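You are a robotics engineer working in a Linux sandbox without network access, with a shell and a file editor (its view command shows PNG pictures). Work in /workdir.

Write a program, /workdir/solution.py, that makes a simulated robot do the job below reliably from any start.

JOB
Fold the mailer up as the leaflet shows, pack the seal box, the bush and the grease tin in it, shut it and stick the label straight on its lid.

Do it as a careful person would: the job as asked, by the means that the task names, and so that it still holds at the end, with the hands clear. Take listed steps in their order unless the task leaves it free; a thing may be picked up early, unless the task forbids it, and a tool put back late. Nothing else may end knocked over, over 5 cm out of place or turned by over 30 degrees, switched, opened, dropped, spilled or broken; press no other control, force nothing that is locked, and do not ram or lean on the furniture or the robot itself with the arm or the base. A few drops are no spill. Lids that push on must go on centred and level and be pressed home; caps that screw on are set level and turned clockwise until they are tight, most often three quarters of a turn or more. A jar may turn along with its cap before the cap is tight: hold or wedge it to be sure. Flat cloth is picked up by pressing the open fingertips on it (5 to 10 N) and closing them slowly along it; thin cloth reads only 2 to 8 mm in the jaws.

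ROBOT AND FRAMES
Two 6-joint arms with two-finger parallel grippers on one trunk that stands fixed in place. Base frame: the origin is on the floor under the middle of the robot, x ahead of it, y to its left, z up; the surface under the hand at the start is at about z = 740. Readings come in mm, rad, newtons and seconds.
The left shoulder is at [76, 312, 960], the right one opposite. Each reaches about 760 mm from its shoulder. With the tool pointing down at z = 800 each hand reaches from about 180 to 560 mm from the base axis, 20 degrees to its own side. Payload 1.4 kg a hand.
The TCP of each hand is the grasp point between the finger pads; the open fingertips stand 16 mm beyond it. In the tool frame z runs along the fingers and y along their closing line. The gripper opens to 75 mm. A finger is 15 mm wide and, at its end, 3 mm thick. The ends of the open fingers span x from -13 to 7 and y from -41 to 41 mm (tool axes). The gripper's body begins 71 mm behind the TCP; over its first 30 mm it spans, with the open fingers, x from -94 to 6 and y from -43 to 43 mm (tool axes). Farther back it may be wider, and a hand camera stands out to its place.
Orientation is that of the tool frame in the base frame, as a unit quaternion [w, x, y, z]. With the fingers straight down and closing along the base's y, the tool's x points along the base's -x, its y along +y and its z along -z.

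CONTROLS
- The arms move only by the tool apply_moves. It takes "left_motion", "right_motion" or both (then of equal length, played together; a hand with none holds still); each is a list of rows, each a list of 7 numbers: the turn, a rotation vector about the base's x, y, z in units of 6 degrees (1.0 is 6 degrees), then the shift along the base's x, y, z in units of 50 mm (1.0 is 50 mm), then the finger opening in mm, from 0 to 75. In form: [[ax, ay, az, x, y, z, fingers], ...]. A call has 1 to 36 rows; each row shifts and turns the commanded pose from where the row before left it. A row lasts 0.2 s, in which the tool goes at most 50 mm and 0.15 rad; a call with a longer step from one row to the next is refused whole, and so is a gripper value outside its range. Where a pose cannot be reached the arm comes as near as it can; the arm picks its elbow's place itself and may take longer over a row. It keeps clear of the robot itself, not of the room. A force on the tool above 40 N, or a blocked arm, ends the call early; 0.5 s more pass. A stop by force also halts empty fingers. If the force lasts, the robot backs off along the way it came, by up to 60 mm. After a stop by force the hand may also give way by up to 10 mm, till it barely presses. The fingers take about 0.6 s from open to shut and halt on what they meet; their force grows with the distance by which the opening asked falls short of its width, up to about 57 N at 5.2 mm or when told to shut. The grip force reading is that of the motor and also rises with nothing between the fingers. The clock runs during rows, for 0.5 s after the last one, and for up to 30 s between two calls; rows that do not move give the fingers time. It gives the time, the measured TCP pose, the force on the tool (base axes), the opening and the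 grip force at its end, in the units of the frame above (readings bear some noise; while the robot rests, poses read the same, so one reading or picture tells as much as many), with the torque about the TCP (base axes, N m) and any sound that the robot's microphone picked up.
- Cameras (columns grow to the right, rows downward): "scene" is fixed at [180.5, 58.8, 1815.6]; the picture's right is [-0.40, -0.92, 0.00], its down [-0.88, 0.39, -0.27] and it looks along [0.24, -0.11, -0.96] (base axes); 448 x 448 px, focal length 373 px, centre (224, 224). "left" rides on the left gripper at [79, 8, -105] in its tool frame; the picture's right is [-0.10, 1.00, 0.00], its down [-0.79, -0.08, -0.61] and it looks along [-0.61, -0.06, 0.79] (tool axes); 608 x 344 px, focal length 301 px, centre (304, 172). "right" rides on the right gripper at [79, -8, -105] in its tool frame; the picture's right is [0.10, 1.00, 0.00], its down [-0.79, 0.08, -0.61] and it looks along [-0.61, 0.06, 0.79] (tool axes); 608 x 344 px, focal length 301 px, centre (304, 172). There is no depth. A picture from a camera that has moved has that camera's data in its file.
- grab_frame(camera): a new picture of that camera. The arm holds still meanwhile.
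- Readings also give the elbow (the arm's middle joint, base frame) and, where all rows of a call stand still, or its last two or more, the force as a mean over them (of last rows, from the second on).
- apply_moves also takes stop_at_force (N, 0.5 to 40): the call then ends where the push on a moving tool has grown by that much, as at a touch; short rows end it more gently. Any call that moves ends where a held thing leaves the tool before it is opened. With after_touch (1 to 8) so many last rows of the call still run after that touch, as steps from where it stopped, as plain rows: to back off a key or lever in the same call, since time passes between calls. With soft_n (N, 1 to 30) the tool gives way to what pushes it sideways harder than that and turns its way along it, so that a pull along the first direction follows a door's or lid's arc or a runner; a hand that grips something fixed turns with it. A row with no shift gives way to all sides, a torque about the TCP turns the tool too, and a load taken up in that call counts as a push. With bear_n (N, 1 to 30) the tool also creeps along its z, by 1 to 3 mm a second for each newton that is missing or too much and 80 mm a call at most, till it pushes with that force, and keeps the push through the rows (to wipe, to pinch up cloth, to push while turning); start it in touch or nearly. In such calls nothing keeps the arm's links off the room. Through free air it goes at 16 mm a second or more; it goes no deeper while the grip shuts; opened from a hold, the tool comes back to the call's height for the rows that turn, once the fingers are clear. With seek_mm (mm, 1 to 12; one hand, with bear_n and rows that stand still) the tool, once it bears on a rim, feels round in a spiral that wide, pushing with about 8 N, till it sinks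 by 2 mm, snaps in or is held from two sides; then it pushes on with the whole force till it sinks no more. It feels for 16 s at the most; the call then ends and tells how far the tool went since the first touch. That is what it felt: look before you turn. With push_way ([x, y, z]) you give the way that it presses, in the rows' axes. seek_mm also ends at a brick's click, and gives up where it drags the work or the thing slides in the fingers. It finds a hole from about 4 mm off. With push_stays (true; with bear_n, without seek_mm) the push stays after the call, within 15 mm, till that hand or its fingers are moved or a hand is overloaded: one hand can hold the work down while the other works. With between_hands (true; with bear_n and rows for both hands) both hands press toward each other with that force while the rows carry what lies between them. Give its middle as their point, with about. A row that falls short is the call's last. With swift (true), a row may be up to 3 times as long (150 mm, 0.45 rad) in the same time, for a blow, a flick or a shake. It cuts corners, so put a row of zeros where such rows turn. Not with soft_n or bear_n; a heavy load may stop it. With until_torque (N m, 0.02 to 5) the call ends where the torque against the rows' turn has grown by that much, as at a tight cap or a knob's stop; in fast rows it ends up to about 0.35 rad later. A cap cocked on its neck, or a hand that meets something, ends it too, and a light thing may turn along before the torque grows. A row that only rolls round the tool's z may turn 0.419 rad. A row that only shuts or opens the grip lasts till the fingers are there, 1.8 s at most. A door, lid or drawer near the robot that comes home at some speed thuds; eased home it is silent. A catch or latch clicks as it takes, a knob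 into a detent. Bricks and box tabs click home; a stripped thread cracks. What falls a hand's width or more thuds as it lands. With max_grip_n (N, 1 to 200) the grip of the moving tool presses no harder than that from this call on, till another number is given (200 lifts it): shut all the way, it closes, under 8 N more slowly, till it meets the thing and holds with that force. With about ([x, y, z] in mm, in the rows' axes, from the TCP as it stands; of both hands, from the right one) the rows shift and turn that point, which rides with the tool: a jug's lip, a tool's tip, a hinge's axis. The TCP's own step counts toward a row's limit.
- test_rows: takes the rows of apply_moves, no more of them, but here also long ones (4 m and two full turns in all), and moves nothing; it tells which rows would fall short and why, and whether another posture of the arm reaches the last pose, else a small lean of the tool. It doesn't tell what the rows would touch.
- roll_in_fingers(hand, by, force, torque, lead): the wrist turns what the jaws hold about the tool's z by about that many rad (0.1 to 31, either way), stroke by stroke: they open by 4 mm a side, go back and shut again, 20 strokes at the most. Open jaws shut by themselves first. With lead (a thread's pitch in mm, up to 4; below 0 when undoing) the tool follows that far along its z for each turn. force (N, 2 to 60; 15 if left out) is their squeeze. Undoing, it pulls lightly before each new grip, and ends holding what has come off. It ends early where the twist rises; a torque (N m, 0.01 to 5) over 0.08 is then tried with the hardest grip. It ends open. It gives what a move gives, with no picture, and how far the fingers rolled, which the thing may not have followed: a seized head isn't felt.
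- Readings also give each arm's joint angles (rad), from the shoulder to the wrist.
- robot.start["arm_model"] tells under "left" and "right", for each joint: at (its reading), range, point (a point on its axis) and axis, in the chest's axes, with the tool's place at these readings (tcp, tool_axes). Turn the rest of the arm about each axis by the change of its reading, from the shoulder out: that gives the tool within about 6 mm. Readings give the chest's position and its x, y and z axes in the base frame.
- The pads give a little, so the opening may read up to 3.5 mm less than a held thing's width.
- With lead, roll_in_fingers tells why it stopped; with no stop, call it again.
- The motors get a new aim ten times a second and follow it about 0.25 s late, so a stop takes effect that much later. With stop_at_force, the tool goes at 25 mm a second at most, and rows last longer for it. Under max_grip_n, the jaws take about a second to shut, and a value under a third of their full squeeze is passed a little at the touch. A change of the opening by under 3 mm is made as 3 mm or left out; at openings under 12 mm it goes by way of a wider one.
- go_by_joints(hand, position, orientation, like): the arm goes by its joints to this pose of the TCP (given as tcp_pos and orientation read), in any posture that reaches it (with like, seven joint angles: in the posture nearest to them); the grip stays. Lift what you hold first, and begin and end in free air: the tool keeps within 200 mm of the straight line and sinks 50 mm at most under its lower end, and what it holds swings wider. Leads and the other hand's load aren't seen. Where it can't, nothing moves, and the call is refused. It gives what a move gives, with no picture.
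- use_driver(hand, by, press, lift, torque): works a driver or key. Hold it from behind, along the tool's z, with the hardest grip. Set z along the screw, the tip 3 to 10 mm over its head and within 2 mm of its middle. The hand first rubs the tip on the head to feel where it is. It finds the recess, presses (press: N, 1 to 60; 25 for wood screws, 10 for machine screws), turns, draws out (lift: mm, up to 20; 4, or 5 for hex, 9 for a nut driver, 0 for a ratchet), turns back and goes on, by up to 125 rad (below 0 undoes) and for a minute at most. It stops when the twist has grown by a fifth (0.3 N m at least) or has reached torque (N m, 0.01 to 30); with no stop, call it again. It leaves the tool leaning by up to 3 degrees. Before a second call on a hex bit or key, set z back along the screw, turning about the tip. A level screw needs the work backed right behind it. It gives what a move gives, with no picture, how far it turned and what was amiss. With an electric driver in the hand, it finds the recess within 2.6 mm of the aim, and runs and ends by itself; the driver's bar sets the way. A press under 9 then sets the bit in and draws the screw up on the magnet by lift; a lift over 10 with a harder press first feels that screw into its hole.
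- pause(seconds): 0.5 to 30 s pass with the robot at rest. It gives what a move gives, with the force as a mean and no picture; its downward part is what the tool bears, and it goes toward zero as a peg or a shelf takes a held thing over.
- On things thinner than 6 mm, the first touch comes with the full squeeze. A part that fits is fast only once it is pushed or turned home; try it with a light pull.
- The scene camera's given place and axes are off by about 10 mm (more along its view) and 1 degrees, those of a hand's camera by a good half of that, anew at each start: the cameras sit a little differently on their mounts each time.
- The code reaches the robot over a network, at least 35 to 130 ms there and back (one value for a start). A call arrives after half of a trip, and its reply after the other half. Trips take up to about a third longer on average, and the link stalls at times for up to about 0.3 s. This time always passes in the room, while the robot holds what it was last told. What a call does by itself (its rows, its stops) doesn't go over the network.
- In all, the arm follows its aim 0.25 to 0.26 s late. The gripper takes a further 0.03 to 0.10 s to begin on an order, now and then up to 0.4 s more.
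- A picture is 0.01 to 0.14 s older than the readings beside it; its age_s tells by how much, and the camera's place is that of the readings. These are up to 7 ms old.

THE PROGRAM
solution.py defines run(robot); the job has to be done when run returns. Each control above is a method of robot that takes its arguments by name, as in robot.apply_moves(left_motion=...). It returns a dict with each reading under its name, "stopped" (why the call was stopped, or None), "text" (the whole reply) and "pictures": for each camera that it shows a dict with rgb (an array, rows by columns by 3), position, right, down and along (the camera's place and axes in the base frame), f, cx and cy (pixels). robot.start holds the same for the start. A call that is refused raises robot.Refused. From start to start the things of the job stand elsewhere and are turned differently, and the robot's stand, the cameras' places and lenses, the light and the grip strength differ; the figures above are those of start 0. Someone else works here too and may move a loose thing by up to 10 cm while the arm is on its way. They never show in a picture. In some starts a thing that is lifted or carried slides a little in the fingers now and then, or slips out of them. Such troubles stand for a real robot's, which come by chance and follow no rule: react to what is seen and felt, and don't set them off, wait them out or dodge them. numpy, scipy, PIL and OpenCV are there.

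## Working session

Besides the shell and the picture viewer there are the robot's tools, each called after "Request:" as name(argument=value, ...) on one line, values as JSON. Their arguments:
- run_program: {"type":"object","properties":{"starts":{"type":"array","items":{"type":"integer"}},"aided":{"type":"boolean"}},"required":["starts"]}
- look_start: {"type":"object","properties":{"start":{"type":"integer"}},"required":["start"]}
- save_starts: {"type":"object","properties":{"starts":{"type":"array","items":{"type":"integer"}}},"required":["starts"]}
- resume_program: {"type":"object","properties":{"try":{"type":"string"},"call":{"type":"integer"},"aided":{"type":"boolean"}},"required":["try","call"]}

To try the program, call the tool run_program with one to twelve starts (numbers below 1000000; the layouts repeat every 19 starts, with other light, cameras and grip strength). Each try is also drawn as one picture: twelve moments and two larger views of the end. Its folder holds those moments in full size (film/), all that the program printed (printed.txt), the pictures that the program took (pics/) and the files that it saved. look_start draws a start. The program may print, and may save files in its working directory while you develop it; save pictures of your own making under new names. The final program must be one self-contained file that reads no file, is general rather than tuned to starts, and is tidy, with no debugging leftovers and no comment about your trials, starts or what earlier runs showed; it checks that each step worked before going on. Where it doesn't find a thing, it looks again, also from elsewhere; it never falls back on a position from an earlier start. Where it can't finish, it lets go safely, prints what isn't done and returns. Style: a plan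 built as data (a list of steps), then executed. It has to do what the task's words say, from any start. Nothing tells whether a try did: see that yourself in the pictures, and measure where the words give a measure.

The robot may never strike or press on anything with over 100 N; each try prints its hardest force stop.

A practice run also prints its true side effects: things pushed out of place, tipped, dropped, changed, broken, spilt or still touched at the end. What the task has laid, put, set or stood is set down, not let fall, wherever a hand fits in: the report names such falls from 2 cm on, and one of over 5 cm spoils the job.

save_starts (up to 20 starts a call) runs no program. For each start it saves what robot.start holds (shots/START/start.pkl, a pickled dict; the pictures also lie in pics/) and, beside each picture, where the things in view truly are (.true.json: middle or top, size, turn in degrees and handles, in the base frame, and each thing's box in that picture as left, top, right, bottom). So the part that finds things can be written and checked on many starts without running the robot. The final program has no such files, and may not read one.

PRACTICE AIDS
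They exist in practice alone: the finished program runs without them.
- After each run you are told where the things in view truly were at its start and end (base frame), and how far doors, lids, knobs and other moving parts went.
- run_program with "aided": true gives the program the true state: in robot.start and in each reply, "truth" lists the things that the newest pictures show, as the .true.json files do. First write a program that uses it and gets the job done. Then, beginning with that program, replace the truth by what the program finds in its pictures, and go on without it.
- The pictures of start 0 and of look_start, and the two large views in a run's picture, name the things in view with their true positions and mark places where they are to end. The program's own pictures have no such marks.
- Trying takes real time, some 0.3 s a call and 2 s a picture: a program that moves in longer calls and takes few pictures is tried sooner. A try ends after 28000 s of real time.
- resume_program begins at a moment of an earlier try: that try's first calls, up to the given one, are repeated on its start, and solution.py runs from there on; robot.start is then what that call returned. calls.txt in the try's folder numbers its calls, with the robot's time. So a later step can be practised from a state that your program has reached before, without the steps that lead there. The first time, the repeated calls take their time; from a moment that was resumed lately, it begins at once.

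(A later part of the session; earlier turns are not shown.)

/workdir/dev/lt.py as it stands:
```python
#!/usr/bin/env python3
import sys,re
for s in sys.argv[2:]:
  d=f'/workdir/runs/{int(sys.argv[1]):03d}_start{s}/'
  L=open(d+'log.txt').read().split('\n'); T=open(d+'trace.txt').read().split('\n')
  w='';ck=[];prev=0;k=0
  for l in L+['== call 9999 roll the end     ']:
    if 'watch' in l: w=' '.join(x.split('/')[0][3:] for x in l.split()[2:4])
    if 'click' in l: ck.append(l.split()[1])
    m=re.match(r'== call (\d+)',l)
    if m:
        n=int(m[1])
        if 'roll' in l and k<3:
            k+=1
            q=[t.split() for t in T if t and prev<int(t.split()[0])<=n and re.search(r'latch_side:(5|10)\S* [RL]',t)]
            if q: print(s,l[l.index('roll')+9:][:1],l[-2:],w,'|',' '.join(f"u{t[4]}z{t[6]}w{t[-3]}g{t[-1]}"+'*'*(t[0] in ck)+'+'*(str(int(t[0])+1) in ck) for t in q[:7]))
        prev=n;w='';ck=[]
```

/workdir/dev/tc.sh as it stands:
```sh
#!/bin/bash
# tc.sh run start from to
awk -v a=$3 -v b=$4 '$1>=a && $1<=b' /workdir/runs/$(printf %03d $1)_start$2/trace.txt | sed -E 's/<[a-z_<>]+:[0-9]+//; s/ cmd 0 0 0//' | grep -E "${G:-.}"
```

```bash
cd /workdir; dev/tc.sh 94 19 405 446 | cut -c1-220; ls runs/094_start19/v | tail -20; ls runs/094_start19/film
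```

```text
405 sweep:5 R at 84 -3 97 err 3 1 0 cmd -1 0 0 F -3 2 -1 w 10 g 0
405 sweep:5 l at -62 0 48 err 5 -2 -5 cmd 0 0 -18 F -2 -4 -17 w 33 g 0
406 sweep:5 R at 76 -3 90 err 1 0 2 cmd -1 0 -1 F -2 1 -2 w 28 g 0
406 sweep:5 l at -62 0 48 err 5 -2 -5 cmd 0 0 -18 F -3 -4 -17 w 33 g 0
407 sweep:5 R at 74 -2 84 err -1 0 3 cmd -1 0 -1 F -1 2 -2 w 43 g 0
407 sweep:5 l at -62 0 48 err 5 -2 -5 cmd 0 0 -18 F -3 -3 -16 w 33 g 0
408 sweep:5 R at 76 -1 73 err -2 1 0 cmd -1 0 -2 F -2 2 -3 w 58 g 0
408 sweep:5 l at -62 0 48 err 5 -2 -5 cmd 0 0 -18 F -2 -2 -17 w 33 g 0
409 sweep:5 R at 82 -4 61 err 1 0 -3 cmd 0 0 -2 F -1 0 -1 w 71 g 1
409 sweep:5 l at -62 0 48 err 6 -2 -5 cmd 0 0 -18 F -2 -2 -16 w 33 g 0
410 sweep:5 R at 80 -5 51 err 0 0 2 cmd 1 0 -2 F -2 2 -4 w 65 g 0
410 sweep:5 l at -62 0 48 err 5 -2 -6 cmd 0 0 -18 F -1 -2 -15 w 32 g 0
411 sweep:5 R at 80 -5 45 err 3 0 1 cmd 1 0 -2 F 1 1 -3 w 54 g 1
411 sweep:5 l at -62 0 48 err 6 -2 -6 cmd 0 0 -18 F -3 -2 -16 w 33 g 0
412 roll_side:17 R at 79 -5 34 err 3 1 1 cmd 1 0 -1 F 0 1 -2 w 31 g 0
412 roll_side:17 l at -62 0 48 err 6 -2 -6 cmd 0 0 -18 F -3 -2 -16 w 33 g 0
413 latch_side:6 R at 81 -6 12 err 3 0 -2 F 1 0 0 w 28 g 0
413 latch_side:6 l at -62 0 48 err 5 -2 -6 cmd 0 0 -18 F -3 -3 -15 w 33 g 0
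414 latch_side:7 R at 85 -5 13 err -2 1 -1 F 2 0 -1 w 8 g 42
414 latch_side:7 l at -63 0 47 err 5 -2 -7 cmd 0 0 -18 F -2 -3 -15 w 33 g 0
415 latch_side:11 R at 84 -4 14 err -3 2 0 F 2 -2 0 w 8 g 42
415 latch_side:11 l at -62 0 47 err 5 -2 -7 cmd 0 0 -18 F -2 -2 -15 w 33 g 0
416 latch_side:12 R at 80 -5 17 err -1 1 3 F -1 0 0 w 22 g 0
416 latch_side:12 l at -62 0 47 err 5 -2 -7 cmd 0 0 -18 F -3 -2 -14 w 33 g 0
417 latch_side:6 R at 79 -5 32 err 1 1 0 F 0 0 -1 w 28 g 0
417 latch_side:6 l at -62 0 47 err 5 -2 -7 cmd 0 0 -18 F -2 -3 -14 w 33 g 0
418 latch_side:7 R at 84 -4 33 err -3 2 1 F 2 0 0 w 9 g 36
418 latch_side:7 l at -62 0 47 err 5 -2 -7 cmd 0 0 -18 F -3 -2 -16 w 33 g 0
419 latch_side:11 R at 84 -5 33 err -3 1 1 F 3 0 -1 w 9 g 36
419 latch_side:11 l at -62 0 47 err 5 -2 -7 cmd 0 0 -18 F -2 -2 -16 w 33 g 0
420 latch_side:12 R at 79 -5 35 err -2 1 3 F 0 1 0 w 22 g 1
420 latch_side:12 l at -62 0 47 err 5 -2 -7 cmd 0 0 -18 F -4 -2 -15 w 33 g 0
421 latch_side:6 R at 76 -4 33 err -2 2 3 F 0 1 -1 w 28 g 0
421 latch_side:6 l at -62 0 46 err 5 -2 -7 cmd 0 0 -18 F -3 -3 -15 w 33 g 0
422 latch_side:7 R at 83 -3 33 err -4 3 3 F -1 0 -3 w 11 g 9
422 latch_side:7 l at -62 0 46 err 5 -2 -7 cmd 0 0 -18 F -3 -2 -14 w 33 g 0
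423 latch_side:11 R at 84 -3 32 err -3 3 2 F 1 0 0 w 9 g 21
423 latch_side:11 l at -62 0 46 err 5 -2 -7 cmd 0 0 -18 F -2 0 -16 w 33 g 0
424 latch_side:12 R at 78 -3 33 err -3 3 3 F 0 1 -2 w 22 g 0
424 latch_side:12 l at -62 0 46 err 5 -2 -7 cmd 0 0 -18 F -3 -1 -16 w 33 g 0
425 let_go:1 L at -65 1 116 err 3 -1 2 F 0 -1 1 w 34 g 0
426 latch_side:6 R at 81 -7 10 err 3 -1 -6 F 0 0 3 w 28 g 1
427 latch_side:7 R at 88 -8 13 err 1 -2 -3 F 0 0 1 w 8 g 41
428 latch_side:11 R at 91 -11 10 err 4 -5 -6 F 0 1 2 w 8 g 41
429 latch_side:12 R at 84 -6 16 err 3 0 0 F 0 0 0 w 22 g 0
430 latch_side:6 R at 80 -7 31 err 2 -1 -1 F 0 0 0 w 28 g 0
431 latch_side:7 R at 87 -6 32 err 0 0 0 F 1 1 0 w 9 g 39
432 latch_side:11 R at 87 -5 33 err 0 1 1 F -1 1 0 w 9 g 38
433 latch_side:12 R at 83 -4 33 err 2 2 1 F -1 0 -1 w 22 g 1
434 latch_side:6 R at 79 -3 31 err 1 3 1 F -1 1 -1 w 28 g 0
435 latch_side:7 R at 84 -4 31 err -3 2 1 F 1 0 2 w 9 g 20
436 latch_side:11 R at 86 -4 31 err -1 2 1 F 2 -2 1 w 9 g 19
437 latch_side:12 R at 83 -5 31 err 2 1 1 F -1 1 -1 w 22 g 0
438 latch_side:6 R at 78 -3 29 err 0 3 3 F -1 0 0 w 28 g 0
439 latch_side:7 R at 85 -2 28 err -2 4 2 F 0 0 0 w 9 g 32
440 latch_side:11 R at 86 -2 29 err -1 4 3 F 2 -2 2 w 9 g 32
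441 latch_side:12 R at 83 -4 29 err 2 2 3 F 1 1 -2 w 22 g 0
442 let_go:1 R at 85 -7 96 err 4 -1 0 F 0 0 1 w 22 g 0
443 travel:2 R at 151 -86 214 err 1 -1 -1 F 0 -1 0 w 75 g 0
443 travel:2 L at -152 -87 213 err -2 -2 -2 F -1 1 2 w 75 g 0
446 travel:2 R at 164 1 180 err -1 1 0 F 0 4 0 w 75 g 0
446 travel:2 L at -163 -2 180 err 2 -2 0 F -1 2 1 w 75 g 0
455.pkl
455_right.png
456.pkl
456_left.png
458.pkl
458_right.png
459.pkl
459_left.png
460.pkl
460_scene.png
466.pkl
466_right.png
467.pkl
467_left.png
469.pkl
469_right.png
470.pkl
470_left.png
471.pkl
471_scene.png
00_0s.png
01_42s.png
02_102s.png
03_145s.png
04_236s.png
05_320s.png
06_439s.png
07_553s.png
08_627s.png
09_697s.png
10_834s.png
11_912s.png
```

```bash
cd /workdir; ls runs/094_start19/v | tr '\n' ' ' | tail -c 900; echo; ls runs/094_start29/v | tr '\n' ' ' | tail -c 700; echo; cat dev/harness.py | head -150
```

```text
l 310_left.png 311.pkl 311_scene.png 327.pkl 327_right.png 328.pkl 328_left.png 330.pkl 330_right.png 331.pkl 331_left.png 332.pkl 332_scene.png 344.pkl 344_right.png 345.pkl 345_left.png 347.pkl 347_right.png 348.pkl 348_left.png 349.pkl 349_scene.png 367.pkl 367_right.png 368.pkl 368_left.png 370.pkl 370_right.png 371.pkl 371_left.png 372.pkl 372_scene.png 384.pkl 384_right.png 385.pkl 385_left.png 387.pkl 387_right.png 388.pkl 388_left.png 389.pkl 389_scene.png 393.pkl 393_left.png 396.pkl 396_right.png 397.pkl 397_left.png 399.pkl 399_right.png 400.pkl 400_left.png 444.pkl 444_right.png 445.pkl 445_left.png 447.pkl 447_right.png 448.pkl 448_left.png 449.pkl 449_scene.png 455.pkl 455_right.png 456.pkl 456_left.png 458.pkl 458_right.png 459.pkl 459_left.png 460.pkl 460_scene.png 466.pkl 466_right.png 467.pkl 467_left.png 469.pkl 469_right.png 470.pkl 470_left.png 471.pkl 471_scene.png 
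right.png 363.pkl 363_left.png 364.pkl 364_scene.png 383.pkl 383_right.png 384.pkl 384_left.png 386.pkl 386_right.png 387.pkl 387_left.png 388.pkl 388_scene.png 400.pkl 400_right.png 401.pkl 401_left.png 403.pkl 403_right.png 404.pkl 404_left.png 405.pkl 405_scene.png 409.pkl 409_left.png 412.pkl 412_right.png 413.pkl 413_left.png 415.pkl 415_right.png 416.pkl 416_left.png 461.pkl 461_right.png 462.pkl 462_left.png 464.pkl 464_right.png 465.pkl 465_left.png 466.pkl 466_scene.png 472.pkl 472_right.png 473.pkl 473_left.png 475.pkl 475_right.png 476.pkl 476_left.png 477.pkl 477_scene.png 483.pkl 483_right.png 484.pkl 484_left.png 486.pkl 486_right.png 487.pkl 487_left.png 488.pkl 488_scene.png 
# ---- dev harness
import os,sys,pickle,time
np.set_printoptions(precision=1,suppress=True,linewidth=200)
DRY='fake.py' in sys.argv[0]
LOG=open('log.txt','a') if os.path.exists('.link') else sys.stdout
def say(*a): print(*a,file=LOG,flush=True)
def short(n): return ''.join(w[0] for w in n.split())
class Spy:
    def __init__(s,robot,n=0): s.robot=robot; s.n=n; s.start=robot.start; s.Refused=robot.Refused; s.truth={}; s.last=robot.start
    def recent(s): return {k:t for k,t in s.truth.items() if s.n-t['n']<3}
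    def __getattr__(s,k):
        def f(**kw):
            r=getattr(s.robot,k)(**kw); s.n+=1
            s.fresh={t['name']:dict(t,n=s.n) for t in r.get('truth') or []}; s.truth.update(s.fresh)
            if k!='grab_frame': s.last=r
            ex=[l for l in r.get('text','').split('\n') if l and not l.startswith(('left_','right_','t:','chest','left joints allow','right joints allow','stops so far'))]
            if ex and k!='grab_frame': say('  !!',s.n,str(ex)[:230])
            return r
        return f
_view,_scene=Cell.view,Cell.scene_view
def keep(cell,v,tag):
    if os.path.exists('.link'):
        os.makedirs('v',exist_ok=True); n=cell.robot.n
        pickle.dump(dict(v=dict(v.__dict__,rgb=None,hidden=np.packbits(v.hidden)),tag=tag,m=(cell.mailer.place,cell.mailer.folds),truth=cell.robot.fresh),open(f'v/{n:03d}.pkl','wb')); cv2.imwrite(f'v/{n:03d}_{tag}.png',v.rgb[...,::-1])
    return v
Cell.view=lambda c,s:keep(c,_view(c,s),NAME[s]); Cell.scene_view=lambda c:keep(c,_scene(c),'scene')
def freeze(o):
    if isinstance(o,Way): return ('Way',tuple(o))
    if type(o).__name__ in('Arm','Mailer','Table','View','Needs'): return ('obj',type(o).__name__,freeze(o.__dict__))
    if isinstance(o,dict): return {k:freeze(v) for k,v in o.items()}
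    if isinstance(o,(list,tuple)): return ('seq',[freeze(v) for v in o])
    return o
def thaw(o):
    if isinstance(o,tuple):
        if o[0]=='Way': return Way(*o[1])
        if o[0]=='seq': return [thaw(v) for v in o[1]]
        x=object.__new__(globals()[o[1]]); x.__dict__.update(thaw(o[2])); return x
    return {k:thaw(v) for k,v in o.items()} if isinstance(o,dict) else o
def save(cell,tag=''):
    os.makedirs('st',exist_ok=True); pickle.dump(freeze({k:v for k,v in cell.__dict__.items() if k not in('robot','views')}),open(f'st/{cell.robot.n}.pkl','wb')); cell.__dict__.pop('dev',0)
    say(f'== call {cell.robot.n} t={cell.robot.last["t"]:.0f}',tag)
def resume(robot,run,n,st='*'):
    import glob
    c=object.__new__(Cell); c.__dict__.update(thaw(pickle.load(open(glob.glob(f'/workdir/runs/{run:03d}_start{st}/st/{n}.pkl')[0],'rb')))); c.robot=Spy(robot,n); c.views=[]; c.__dict__.setdefault('failures',[])
    if DRY: robot.adopt(c)
    return c
def now(cell,*names):
    T=cell.robot.fresh; return {short(k[7:]):round(t['now']) for k,t in T.items() if 'now' in t and (k[7:] in names if names else abs(t['now'])>1.5)}
def show(cell,side,tag=''):
    a=cell.arms[side]; M=cell.mailer.axes.T; t,R=a.pose()
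    say('  ',cell.robot.n,tag,a.name[0],'at',(M@(a.goal.tip-cell.mailer.origin)).round().astype(int),'err',M@(t-a.goal.tip),'F',M@a.force,'cmd',M@a.goal.load[:3],'w',round(a.width),now(cell))
def compare(cell):
    m=cell.robot.truth.get('mailer')
    if m: say('  ',cell.robot.n,'pose',cell.mailer.place,'-truth',cell.mailer.place-(*m['centre'][:2],m['yaw']),{short(k):(round(a),round(cell.robot.recent().get('mailer '+k,{}).get('now',-99))) for k,a in cell.mailer.folds.items() if abs(a)>3 or abs(cell.robot.recent().get('mailer '+k,{}).get('now',0))>3})

_look=Cell.look
def sync(cell):
    if DRY: return
    cell.scene_view(); T=cell.robot.recent(); m=T['mailer']; p=vec(*m['centre'][:2],m['yaw'])
    if not hasattr(cell,'off'): cell.off=cell.mailer.place-p
    cell.mailer=Mailer(p+cell.off,{k:T.get('mailer '+k,{}).get('now',a) for k,a in cell.mailer.folds.items()})
    say('  ',cell.robot.n,'at',p,{short(k):round(a) for k,a in cell.mailer.folds.items() if abs(a)>1.5})
def truth_look(cell,ranges=None,span=None):
    cell.home()
    if DRY: cell.mailer=cell.mailer.changed(folds={k:(a+b)/2 for k,(a,b) in (ranges or {}).items()}); return cell.mailer.folds
    for s in NAME: cell.view(s)
    sync(cell); return cell.mailer.folds
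def stepwise(cell,side,ways,n,tag=''):
    for k in range(0,len(ways),n): _move(cell,{side:ways[k:k+n]}); show(cell,side,tag)
_move=_plain=Cell.move
TRACE=[0]; SNAP=[0]
def traced(cell,paths,*a,**k):
    if DRY and os.environ.get('FAST'): return _plain(cell,paths,*a,**k)
    if DRY: return _move(cell,paths,*a,**k)
    if TRACE[0] and len(paths)==1 and len(list(paths.values())[0])>8:
        (s,w),=paths.items(); return stepwise(cell,s,w,TRACE[0])
    _move(cell,paths,*a,**k)
    if TRACE[0]:
        for s in paths:
            if cell.arms[s].goal.load.any():
                show(cell,s)
                if SNAP[0]: cell.view(s)
Cell.move=traced

_aim=Cell.aim
def loud_aim(cell,side,*a):
    if DRY: return cell.side(side)
    f=_aim(cell,side,*a); say('   aim',NAME[side][0],cell.mailer.axes.T@(f.origin-cell.mailer.origin),turn_of(f.turn@cell.side(side).turn.T)[2].round(1)); return f
Cell.aim=loud_aim

def both_look(cell,ranges=None,span=(30,30,10)):
    if DRY: return truth_look(cell,ranges)
    f=_look(cell,ranges,span); cell.scene_view(); compare(cell); return f

def guard(f):
    def run(robot):
        try: f(robot)
        except Exception:
            if DRY: raise
            import traceback; say(*traceback.format_exc().split('\n')[-4:])
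    return run
Cell.look=both_look

def rng(a,b,d): return (d,d) if DRY else (a,b)
def peek(c,s,tag=''): c.view(s); show(c,s,tag)
def tl(c,tag,**dry):
    names={short(k):k for k in PANELS}
    f=truth_look(c,{names[k]:(v,v) for k,v in dry.items()}); save(c,tag); return {short(k):v for k,v in f.items()}
def where(c,s,tag=''):
    c.view(s); m=c.robot.fresh.get('mailer')
    if m: p=vec(*m['centre'][:2],m['yaw'])+getattr(c,'off',0)-c.mailer.place; say('  ',c.robot.n,tag,'shift',(c.mailer.axes.T@np.r_[p[:2],0])[:2],round(p[2]),'z',m['centre'][2],'tilt',m['tilt'],now(c,*[k for k in PANELS if 'wall' in k]))
WHERE=[0]
def traced2(cell,paths,*a,**k):
    traced(cell,paths,*a,**k)
    if WHERE[0] and not DRY: where(cell,WHERE[0],''.join(NAME[s][0] for s in paths))
Cell.move=traced2

_send=Cell.send
def noted_send(c,motions,options):
    try: return _send(c,motions,options)
    finally:
        if not DRY:
            f=sys._getframe(1); who=[]
            while f and len(who)<2:
                if f.f_code.co_name not in('move','play','traced','traced2','traced3','stepwise'): who.append(f'{f.f_code.co_name}:{f.f_lineno-f.f_code.co_firstlineno}')
                f=f.f_back
            M=c.mailer.axes.T; r=c.robot.last; I=lambda v:' '.join(f'{x:.0f}' for x in v)
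            with open('trace.txt','a') as o:
                for s,a in c.arms.items():
                    t=a.pose()[0]; load=getattr(a,'lastload',np.zeros(6))
                    if a.name+'_motion' in motions or load.any():
                        o.write(f"{c.robot.n} {'<'.join(who)} {a.name[0].upper() if a.name+'_motion' in motions else a.name[0]} at {I(M@(t-c.mailer.origin))} err {I(M@(t-a.pose(a.aim)[0]))} cmd {I(M@load[:3])} F {I(-M@a.force)} w {a.width:.0f} g {r[a.name+'_grasp_force']:.0f}\n".replace('-0 ','0 '))
Cell.send=noted_send
_row=Arm.row
def noted_row(a,j,g,load): a.lastload=load; return _row(a,j,g,load)
Arm.row=noted_row

def watch(c,names,sides=(RIGHT,)):
    mv=Cell.move
    def traced3(cell,paths,*a,**k):
        mv(cell,paths,*a,**k); T={}
        for s in sides: (cell.view(s) if s else cell.scene_view()); T.update(cell.robot.fresh)
        m=T.get('mailer'); s=list(paths)[0]; ar=cell.arms[s]
        say(cell.robot.n,NAME[s][0],(cell.mailer.axes.T@(ar.pose()[0]-cell.mailer.origin)).round().astype(int),'w',round(ar.width),*[f"{short(k)}={T['mailer '+k]['now']:.1f}" for k in names if 'mailer '+k in T],'g',round(cell.robot.last[ar.name+'_grasp_force']),'F',(-cell.mailer.axes.T@ar.force).round().astype(int),m and np.r_[m['centre'],m['yaw'],m['tilt']].astype(int))
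    Cell.move=traced3
def go_on(robot,run,n,st,title,upto=None):
    c=resume(robot,run,n,st); CELL[0]=c; T=[s.title for s in PLAN]; k=T.index(title); plan=PLAN[:T.index(upto)+1] if upto else PLAN
    _re(c,PLAN); c.parts={a:b for a,b in c.parts.items()}
    try: carry_out(c,plan,PLAN[:k])
    except Trouble as t: say('STOP',t)
```

```bash
cd /workdir; cat dev/x9.py; cat dev/x10.py; cat dev/mk.sh; cat dev/crop.py
```

```text
CELL=[None]; TRUST=[0]
def judged_look(cell,ranges=(),shift=0):
    if DRY:
        cell.home(); cell.travel({side: cell.abreast(side) for side in NAME}); cell.clicked=True; cell.views=[0]; cell.mailer=cell.mailer.changed(shift+np.random.randn(3)*(2,2,.7),{k:np.float64(a) for k,a in {**cell.mailer.folds,**dict(ranges)}.items()}); return
    _look(cell,ranges,shift); cell.scene_view(); T=cell.robot.recent(); m=T.get('mailer'); M=cell.mailer
    if not m: return
    p=vec(*m['centre'][:2],m['yaw']); e=M.place-p-cell.off-np.r_[np.cross(UP*np.radians(cell.off[2]),np.r_[p[:2]-cell.p0[:2],0])[:2],0]
    tf={k:T['mailer '+k]['now'] for k in M.folds if 'mailer '+k in T}
    bad={k:a for k,a in tf.items() if abs(a-M.folds[k])>(14 if k[-3:]in('ear','top') or 'inner' in k else 8)}; far=norm(e[:2])>9 or abs(e[2])>3
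    say('  ',cell.robot.n,'at',p.astype(int),'err',e,'share',round(SHARE[0],2),' '.join(f'{short(k)}={tf.get(k,-99):.0f}/{M.folds[k]:.0f}' for k in M.folds if k in bad or k in(ranges or{}) or abs(tf.get(k,0)-cell.seen.get(k,0))>6 and k in tf),'BAD'*bool(bad or far))
    cell.seen.update(tf)
    if TRUST[0]: cell.mailer=M.changed(-e*far,bad)
Cell.look=judged_look
SHARE=[0]; _track=track
def track(*a): r=_track(*a); SHARE[0]=r[1]; return r
STEP=[None]; _attempt=attempt
def attempt(c,steps):
    STEP[0]=steps[0]; r=_attempt(c,steps); save(c,steps[0].title+' '+('ok' if r else 'FAILED')); return r
_mr=make_room
def make_room(c,steps):
    a=_mr(c,steps); say('  ',c.robot.n,'go',a[:1],[int(n.rooms(c,c.mailer.place[None])[0]) for n in c.needs[steps[0].title]]); return a
_slide=slide
def slide(c,p): say('  ',c.robot.n,'slide',c.mailer.place.round(),p); _slide(c,p)
_ma=move_aside
def move_aside(c,k): p=c.parts[k]; _ma(c,k); say('  ',c.robot.n,'aside',k,p.round(),c.parts[k])
_cal=calibrate
def calibrate(c,k):
    CELL[0]=c; v=_cal(c,k); m=c.robot.truth.get('mailer'); c.seen={}
    if m: c.p0=vec(*m['centre'][:2],m['yaw']); c.off=c.mailer.place-c.p0; say('off',c.off)
    return v
_re=rehearse
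def rehearse(c,p): _re(c,p); save(c,'ready')
def print(*a,**k): __import__('builtins').print(*a,**dict(k,file=LOG,flush=True))
_run=run
@guard
def run(robot): _run(Spy(robot))
_T=Trouble.__init__
def _ti(s,*a):
    _T(s,*a); import inspect; say('   raised in',[f'{f.function}:{f.lineno}' for f in inspect.stack()[1:7] if f.function not in('traced','traced2','_move')])
Trouble.__init__=_ti
_w=Cell.watch
def loud_watch(c,f,rg=None):
    if DRY: return Rehearsal.watch(c,f)
    r=_w(c,f,rg); T=c.robot.recent(); say('  ',c.robot.n,'watch',*[f"{short(k)}={T.get('mailer '+k,{}).get('now',-99):.1f}/{r.folds[k]:.1f}" for k in (rg or('front wall','back wall'))],'w',*[round(a.width) for a in c.arms.values()],r.place-c.mailer.place); return r
Cell.watch=loud_watch
_route=route
def route(c,s,g):
    t=time.time(); r=_route(c,s,g)
    if len(r)>1 and not DRY: say('  ',c.robot.n,'detour',NAME[s][0],len(r)-1,sys._getframe(3).f_code.co_name,round(time.time()-t,1))
    return r
@guard
def run(robot):
    c=resume(robot,84,728,2); c.home()
    watch(c,['lid','tuck flap','right lid wing','left lid wing'],(0,))
    shut_lid(c,LEFT); Cell.move=traced2
#!/bin/bash
cd /workdir; cat dev/src/*.py ${1:+dev/harness.py} "$@" > solution.py; python3 -m py_compile solution.py
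"""crop.py cols scale x0 y0 x1 y1 files.. (pictures turned upright first)"""
import sys,cv2,numpy as np,os
c=int(sys.argv[1]); k=float(sys.argv[2]); x0,y0,x1,y1=map(int,sys.argv[3:7]); T=[]
for f in sys.argv[7:]:
    im=cv2.imread(f); im=im if 'scene' in f or 'film' in f else im[::-1,::-1]; im=cv2.resize(im[y0:y1,x0:x1],None,fx=k,fy=k,interpolation=cv2.INTER_CUBIC if k>1 else cv2.INTER_AREA); cv2.putText(im,os.path.basename(f)[:6],(2,12),0,.45,(0,255,255)); T.append(im)
h=max(t.shape[0] for t in T); w=max(t.shape[1] for t in T); S=np.zeros((h*-(-len(T)//c),w*min(c,len(T)),3),'u1')
for i,t in enumerate(T): S[h*(i//c):,w*(i%c):][:t.shape[0],:t.shape[1]]=t
cv2.imwrite('/workdir/tmp/a.png',S)
```

```bash
cd /workdir; python3 dev/crop.py 2 1 0 0 608 344 runs/094_start19/v/{399_right,400_left,444_right,445_left}.png runs/094_start29/v/{415_right,416_left,461_right,462_left}.png; grep -n "==" runs/094_start19/log.txt | tail -3;  grep -n "==" runs/094_start29/log.txt | tail -3
```

```text
46:== call 311 t=586 fold the left back ear in ok
49:== call 332 t=622 fold the left front ear in ok
54:== call 372 t=691 raise the right outer wall ok
48:== call 324 t=600 fold the left front ear in ok
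53:== call 364 t=668 raise the right outer wall FAILED
56:== call 388 t=716 raise the right outer wall ok
```

View /workdir/tmp/a.png

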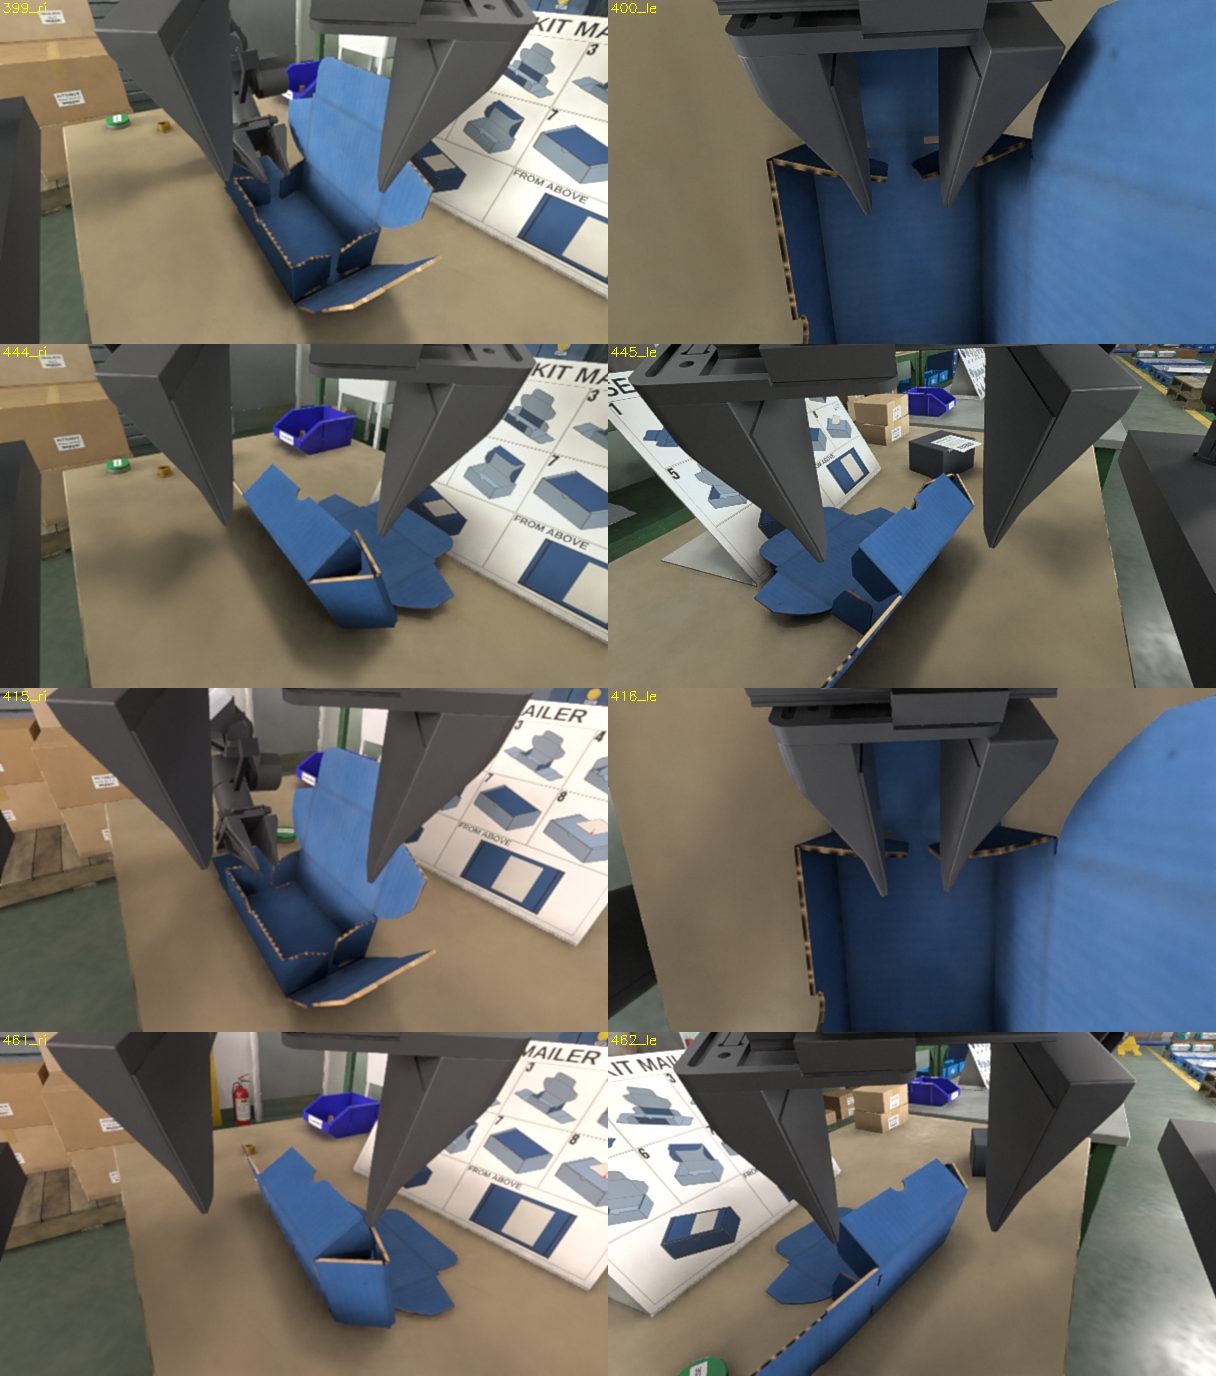

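```bash
cd /workdir; dev/lt.py 94 19 20 21 22 24 25 26 27 29 31 33 | cut -c1-200; ls runs | tail -40 | tr '\n' ' '; V='^=.*ok|ready|^off| go \(|aside|raised in|detour' dev/lg.py 94 19:372:450 29:388:466 | cut -c1-250
```

```text
077_start6 078_start6 079_start6 080_start6 081_start6 082_start6 083_start6 084_start11 084_start13 084_start14 084_start15 084_start18 084_start2 084_start3 084_start4 084_start5 084_start6 084_start7 084_start9 085_start13 086_start13 087_start13 088_start13 089_start13 090_start13 091_start2 092_start18 093_start2 094_start19 094_start20 094_start21 094_start22 094_start24 094_start25 094_start26 094_start27 094_start29 094_start31 094_start32 094_start33 #### 19 
372 at [365 40 -93] err [-1 0 0] sh 0.94 fw=/78 rlw=0/0 row=49/49 rwt=8/8 riw=1/3
372 slide [374 34 -94] [450 5 -96]
389 at [427 14 -96] err [0 0 0] sh 0.96
aim l [2 1 -2] 0.3
397 watch fw=85.6/84.2 bw=85.5/85.7 w 75 35 [2 -2 0]
400 watch fw=87.7/86.8 bw=86.0/87.0 w 75 33 [0 -2 0]
roll right inner wall in: mailer is not to be made out
roll right inner wall in: mailer is not to be made out
roll right inner wall in: mailer is not to be made out
Stopped: it is not to be seen how try to roll right inner wall in went
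#### 29 
388 at [459 170 -76] err [-2 0 0] sh 0.95 fw=/69 rlw=11/10 row=50/52 rwt=8/8 riw=1/-2
388 slide [447 176 -75] [462 80 -90]
405 at [474 92 -91] err [0 0 -1] sh 0.97 rfe=77/77
aim l [1 0 -1] 0.1
413 watch fw=82.8/82.7 bw=78.5/81.6 w 75 35 [-1 -2 0]
416 watch fw=87.7/87.6 bw=81.7/85.0 w 75 27 [-2 -2 0]
roll right inner wall in: mailer is not to be made out
roll right inner wall in: mailer is not to be made out
roll right inner wall in: mailer is not to be made out
Stopped: it is not to be seen how try to roll right inner wall in went
```

```bash
cd /workdir; cat dev/src/3_cell.py
```

```text
# ---------------------------------------------------------------- the robot and what it knows

class Side:
    """Turns poses given for the mailer's right side into waypoints for its right or left side."""

    def __init__(self, mailer, sign):
        self.origin, self.sign = mailer.origin, sign
        self.turn = mailer.axes * (sign, 1, 1)
        self.folds = {name.replace(NAME[sign] + " ", ""): angle for name, angle in mailer.folds.items()}

    def spot(self, panel, u, v, folds=()):
        """Where a point of the blank is with these creases changed, and the way that its inner face looks."""
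        folds = {**self.folds, **dict(folds)}
        axes, shifts = Mailer((0, 0, 0), {name: folds.get(name.replace("right ", ""), 0) for name in PANELS}).frames()
        number = list(PANELS).index(panel if panel in PANELS else "right " + panel)
        return axes[number] @ vec(u, v, 0) + shifts[number] - UP * TABLE, axes[number][:, 2]

    def way(self, point, axes, grip, finger=0, force=(0, 0, 0), pace=40):
        """Puts the end of a pad (finger +1 or -1, by the tool's y) or the middle (0) at `point`, pushing there."""
        offset = self.turn @ axes[:, 1] * finger * grip / 2
        force = self.turn @ vec(*force)
        return Way(self.origin + self.turn @ vec(*point) - offset, self.turn @ axes * (1, self.sign, 1),
                   grip, np.r_[force, np.cross(offset / 1000, force)], pace)

    def pushing(self, way, *force):
        return way._replace(load=np.r_[self.turn @ vec(*force), 0, 0, 0], pace=6)

    def shifted(self, way, *shift, pace=30):
        return way._replace(tip=way.tip + self.turn @ vec(*shift), load=np.zeros(6), pace=pace)


def raised(way, height, pace=40):
    return way._replace(tip=way.tip + UP * height, load=np.zeros(6), pace=pace)


def parked(side):
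    return Way(vec(290, -380 * side, 930), attitude(180), 0)


class Cell:
    """The robot, its arms, and the latest knowledge of the mailer and the table."""

    def __init__(self, robot):
        self.robot = robot
        self.arms = {side: Arm(side, robot.start) for side in NAME}
        self.mailer = Mailer((340, 0, -90))
        self.table = self.label = self.held_part = self.held_label = None
        self.parts, self.needs, self.keep_clear = {}, {}, np.zeros((0, 3))
        self.clicked, self.views, self.failures = False, [], []

    def side(self, sign):
        return Side(self.mailer, sign)

    def room(self, side, *ways):
        """How freely a hand takes all these poses, within its arm's reach and off what stands on the table."""
        return min(min(self.arms[side].room(way), self.table.gap(hand_points(way)) - 4) for way in ways)

    def move(self, paths, by_joints=False, free=False, still=0, grip_force=None):
        """Takes the hands along their waypoints together; `free` says that they end touching nothing."""
        samples = {side: self.arms[side].sample(ways, by_joints) for side, ways in paths.items()}
        count = max(map(len, samples.values())) + still
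        for side, path in samples.items():
            if min(joint_margin(joints) for joints, _, _ in path) < 0:
                raise Trouble(f"the {NAME[side]} hand cannot reach there")
            path += path[-1:] * (count - len(path))
        options = {"max_grip_n": grip_force} if grip_force else {}
        done = 0
        while done < count:
            done += self.play({side: path[done:done + 36] for side, path in samples.items()}, options)
        for side, ways in paths.items():
            self.arms[side].goal = ways[-1]
            if free:
                self.arms[side].trim()

    def travel(self, goals, still=0):
        """Takes the hands to poses in free air, over or round what is in their way."""
        self.move({side: route(self, side, goals) if self.table else [goals[side]] for side in goals}, True, True, still)

    def play(self, paths, options):
        """Plays samples and tells how many were done.

        Card that slips from between the fingers only delays them, and a hand that presses too hard presses anew with less.
        """
        fault = self.send({NAME[side] + "_motion": [self.arms[side].row(*row) for row in path]
                           for side, path in paths.items()}, options)
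        if not fault:
            return 36
        stop = re.search(r"row (\d+) \((\w+) hand\).*(left the tool|passed its limit)", fault)
        if stop and "limit" in stop[3]:
            self.press_anew({side: path[:int(stop[1])][-1] for side, path in paths.items()}, stop[2], fault)
        else:
            for side, arm in self.arms.items():
                if side in paths or arm.name in fault:
                    arm.restart()
        if not stop:
            raise Trouble(fault)
        return int(stop[1])

    def press_anew(self, samples, name, fault):
        """After an overload of this hand has made both go slack: winds them up again, that one less."""
        goals = {side: arm.goal for side, arm in self.arms.items()}
        samples = {side: samples.get(side, (arm.aim, arm.goal.grip, arm.load)) for side, arm in self.arms.items()}
        self.take(self.robot.pause(seconds=0.8))
        for side, arm in self.arms.items():
            arm.restart()
            if arm.name == name:
                arm.most_force = 0.8 * min(arm.most_force, norm(samples[side][2][:3]))
        if min(arm.most_force for arm in self.arms.values()) < 7:
            raise Trouble(fault)
        self.play({side: [(joints, grip, load * share) for share in np.linspace(0, 1, 8)]
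                   for side, (joints, grip, load) in samples.items()}, {})
        for side, arm in self.arms.items():
            arm.goal = goals[side]

    def send(self, motions, options):
        """Gives the robot these rows. Returns what went wrong, if anything did."""
        try:
            reply = self.robot.apply_moves(**motions, **options)
            fault = reply["stopped"] or ("out of reach" in reply["text"] and "an arm fell short")
        except self.robot.Refused as refusal:
            reply, fault = self.robot.pause(seconds=0.5), str(refusal)
        self.take(reply)
        return fault

    def take(self, reply):
        self.clicked |= "click" in reply["text"]
        for arm in self.arms.values():
            arm.read(reply)

    def hands(self):
        return [part @ axes.T + tip for arm in self.arms.values()
                for tip, axes in [arm.pose()] for part in hand_parts(arm.width)]

    def view(self, side):
        arm = self.arms[side]
        picture = self.robot.grab_frame(camera=arm.name)["pictures"][arm.name]
        place, axes = arm.camera(arm.joints, arm.gravity(arm.joints), arm.errors)
        view = View(picture, place, axes, [part for part in self.hands() if norm(part.mean(0) - place) > 40] + [TRUNK])
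        view.side, view.joints, view.torques = side, arm.joints, arm.gravity(arm.joints)
        return view

    def scene_view(self):
        picture = self.robot.grab_frame(camera="scene")["pictures"]["scene"]
        axes = np.c_[picture["right"], picture["down"], picture["along"]]
        return View(picture, vec(*picture["position"]), axes, self.hands() + [TRUNK])

    def home(self):
        """Takes the hands to where their cameras overlook the mailer from its front corners."""
        frame = Mailer(self.mailer.place.clip((340, -120, -105), (460, 120, -75)))
        self.travel({side: Side(frame, side).way((150, -85, 215), attitude(-35, 20), 75 * (not self.holds(side)))
                     for side in NAME})
        for arm in self.arms.values():
            arm.most_force = 30

    def abreast(self, side):
        """The pose from which a hand's camera overlooks the mailer from its side."""
        ways = [self.side(side).way((165, v, 180), attitude(head, 28), 75 * (not self.holds(side)))
                for v in (0, -25, 30, -50, 60, -85, 90) for head in (-10, 15, -30)]
        return max(ways, key=lambda way: min(self.arms[side].room(way), 15))

    def holds(self, side):
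        return bool(self.held_label and side == RIGHT or self.held_part and side == self.held_part[0])

    def look(self, creases=(), shift=0):
        """Finds the mailer anew. It may have been shifted by this much and its creases turned to these angles, or not."""
        self.home()
        views = [self.view(side) for side in NAME]
        self.travel({side: self.abreast(side) for side in NAME})
        views += [self.view(side) for side in NAME]
        old = self.mailer.folds
        ranges = {name: (min(old[name], angle) - 15, max(old[name] + 6, angle + 15)) for name, angle in dict(creases).items()}
        guesses = [self.mailer.changed(shift, creases), self.mailer]
        guesses += [guess.changed(folds={"floor": guess.folds["back wall"]})
                    for guess in guesses if 3 < guess.folds["back wall"] < 25]
        mailer, share = track(guesses, views, ranges)
        if share < 0.75:
            wide = views + [self.scene_view()]
            mailer, share = track(guesses + [search_place(guess, wide, (120, 120, 30)) for guess in guesses], views, ranges)
        if share < 0.4:
            raise Trouble("the mailer is not to be made out")
        self.mailer, self.views = mailer.changed(folds={"floor": 0}), views

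    def look_closely(self, side, creases=()):
        """A view from where this hand is, and the mailer as it shows there."""
        view = self.view(side)
        return view, refine(self.mailer, [view], creases, (24, 12, 6, 3))

    def watch(self, folds, ranges=None):
        """The mailer as both cameras show it from where they are, with these creases near the guess or within ranges."""
        guess, views = self.mailer.changed(folds=folds), [self.view(side) for side in NAME]
        return track([guess], views, ranges)[0] if ranges else refine(guess, views, list(folds), (12, 6, 3))

    def aim(self, side, creases=()):
        """Looks from close by. Returns the mailer's side, shifted by what this hand is off by here."""
        view, seen = self.look_closely(side, creases)
        tip = self.arms[side].pose()[0]
        true_tip = view.place + view.axes @ view.read[1].T @ (tip - view.read[0])
        self.mailer = Mailer(self.mailer.place, seen.folds)
        frame = Side(seen, side)
        frame.origin = frame.origin + tip - true_tip
        return frame

    def grips(self, side, name):
        """Whether this part is in the fingers."""
        if abs(self.arms[side].width - PARTS[name].width) > 10:
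            self.held_part = None
        return bool(self.held_part)

    def park(self, *sides):
        self.travel({side: parked(side) for side in sides})


def route(cell, side, goals):
    """The waypoints by which an arm gets to its goal soonest while it keeps off everything."""
    arm, start, end = cell.arms[side], cell.arms[side].goal, goals[side]
    points = np.r_[obstacles(cell), hand_points(goals.get(-side, cell.arms[-side].goal))]
    frame = cell.side(side)

    def clearance(joints, grip):
        way, links = Way(*arm.pose(joints), grip), arm.links(joints)
        cloud, (tcp, axes) = hand_points(way), arm.chain(joints)[:2]
        return min(hand_gap(way, points), cell.table.gap(cloud), cloud[:, 2].min() - TABLE,
                   min(norm(links[:, None] - points).min(), cell.table.gap(links)) - LINK_RADIUS + 8,
                   4 * trunk_gap(hand_points(Way(tcp + axes @ TIP, axes, 75))), 2 * (trunk_gap(links) - LINK_OFF_TRUNK), 24)

    def risk(a, b):
        count = 2 + int(np.abs(joints[a] - joints[b]) @ (20, 20, 20, 12, 10, 6) * 0.7)
        gaps = vec(*(clearance(joints[a] + (joints[b] - joints[a]) * k, stops[a].grip + (stops[b].grip - stops[a].grip) * k)
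                     for k in np.linspace(0, 1, count + 1)))
        return ((min(gaps[0] if a == 0 else 24, gaps[-1] if b == 1 else 24) - 2 - gaps).clip(0) ** 2).sum() / 40

    detours = [frame.way(point, attitude(head, 25), 0) for point, head in (((215, -35, 135), -90), ((190, -90, 240), -35))]
    for way in start, end:
        detours += [raised(way, 60), raised(way, 150), withdrawn(way, 70), frame.shifted(way, 80, -20, 30), frame.shifted(way, 0, -60, 30)]
    stops = [start, end] + [way._replace(grip=min(start.grip, end.grip), pace=end.pace) for way in detours if arm.room(way) > 4]
    joints = np.array([arm.aim] + [arm.joints_for(way.tip, way.axes) for way in stops[1:]])
    costs, judged = norm(joints[:, None] - joints) + 0.1, set()
    while True:
        before, legs = shortest_path(costs, indices=0, return_predecessors=True)[1], [(1, 1)]
        while legs[0][0]:
            legs.insert(0, (before[legs[0][0]], legs[0][0]))
        unjudged = set(legs[:-1]) - judged
        if not unjudged:
            return [stops[b] for _, b in legs[:-1]]
        for leg in unjudged:
            costs[leg] += risk(*leg)
        judged |= unjudged


# ---------------------------------------------------------------- calibration

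def calibration_poses(arm, mailer, count, variant):
    """Poses, as unlike each other as can be, from which the hand's camera sees the blank."""
    random, poses = np.random.default_rng(variant), []
    for _ in range(4000):
        axes = attitude(random.uniform(30, 330), random.uniform(-30, 25), random.uniform(-35, 35))
        sight = axes @ vec(-0.4, 0, 0.92)
        target = mailer.origin + mailer.axes @ vec(random.uniform(-50, 50), random.uniform(0, 80), 0)
        way = Way(target - sight * random.uniform(240, 380) + axes @ (TIP - arm.camera_place), axes, 75)
        points = hand_points(way)
        if (sight[2] < -0.75 and points[:, 2].min() > TABLE + 105 and 215 < points[:, 0].min()
                and points[:, 0].max() < 560 and joint_margin(arm.joints_for(way.tip, axes)) > 0.15):
            poses.append(way)
        if len(poses) == 120:
            break
    postures = np.array([arm.joints_for(way.tip, way.axes) for way in poses]) * (1, 1, 1, 1.5, 1.5, 0.7)
    picks = [np.argmin(norm(postures - postures.mean(0)))]
    while len(picks) < count:
        picks.append(np.argmax(norm(postures[:, None] - postures[picks]).min(1)))
    return [poses[k] for k in picks[:1] + sorted(picks[1:], key=lambda k: postures[k, 5])]


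def fit_errors(cell, sights, fingers):
    """Fits both arms' errors and the blank's place to the camera poses and fingertips seen so far."""
    arms, start = list(cell.arms.values()), cell.mailer

    def misfit(x):
        mailer, parts = start.changed(x[36:]), [x[36:] / (50, 50, 20)]
        for arm, errors in zip(arms, x[:36].reshape(2, 18)):
            parts.append((errors - ERROR_MEAN) / ERROR_SPREAD)
            for view, place, axes, weight in (sight for sight in sights if sight[0].side == arm.side):
                camera = arm.camera(view.joints, view.torques, errors)
                parts.append(weight @ np.r_[mailer.axes.T @ (camera[0] - mailer.origin) - place,
                                            turn_of(mailer.axes.T @ camera[1] @ axes.T) * 3.5])
            if arm.side in fingers:
                points, found, across = fingers[arm.side]
                parts.append(((sights[0][0].project(points, *arm.mount(errors)) - found) * across).sum(1))
        return np.concatenate(parts)

    x = least_squares(misfit, np.r_[arms[0].errors, arms[1].errors, 0, 0, 0], loss="soft_l1", f_scale=2,
                      x_scale=np.r_[ERROR_SPREAD, ERROR_SPREAD, 3, 3, 1], max_nfev=8).x
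    cell.mailer = start.changed(x[36:])
    for arm, errors in zip(arms, x[:36].reshape(2, 18)):
        arm.errors = errors
        arm.goal = Way(*arm.pose(arm.aim), arm.goal.grip)
    return np.sqrt(np.mean(misfit(x) ** 2))


def calibrate(cell, variant):
    """Learns each arm's errors from pictures of the flat blank and of the fingertips. Returns the pictures."""
    cell.park(RIGHT, LEFT)
    views = [cell.scene_view()] + survey(cell, (0, 20, -20)[variant])
    cell.mailer = search_place(Mailer((340, 0, -90)), views, (180, 260, 54))
    sights, fingers = [], {}
    for side, arm in cell.arms.items():
        own = []
        for way in calibration_poses(arm, cell.mailer, 8, variant):
            cell.move({side: [way]}, True, True, still=1)
            view = cell.view(side)
            own.append(view)
            weight = locate_camera(cell.mailer, view)
            if weight is not None:
                back = cell.mailer.axes.T
                sights.append((view, back @ (view.place - cell.mailer.origin), back @ view.axes,
                               weight @ np.kron(np.eye(2), back.T)))
                fit_errors(cell, sights, fingers)
        if sum(view.side == side for view, *_ in sights) < 5:
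            raise Trouble(f"the {arm.name} camera does not see the blank's outline")
        fingers[side] = locate_fingers(arm, own)
        misfit = fit_errors(cell, sights, fingers)
        cell.park(side)
        views += own
    if misfit > 2.5:
        raise Trouble("the pictures of the blank do not agree")
    for view in views[1:]:
        arm = cell.arms[view.side]
        view.place, view.axes = arm.camera(view.joints, view.torques, arm.errors)
    return views[1:]


def lookouts(side, turn=0):
    return [Way(vec(x, -y * side, z), attitude(180 + turn * side, lean), 0)
            for x, y, z, lean in ((250, 480, 920, -12), (250, 300, 900, -18), (330, 150, 930, 0), (400, 380, 940, 0))]


def survey(cell, turn):
    """Pictures of the table to either side, near and far."""
    views = []
    for right, left in zip(lookouts(RIGHT, turn), lookouts(LEFT, turn)):
        cell.move({RIGHT: [right], LEFT: [left]}, True, True, still=1)
        views += [cell.view(side) for side in NAME]
    cell.park(RIGHT, LEFT)
    return views
```

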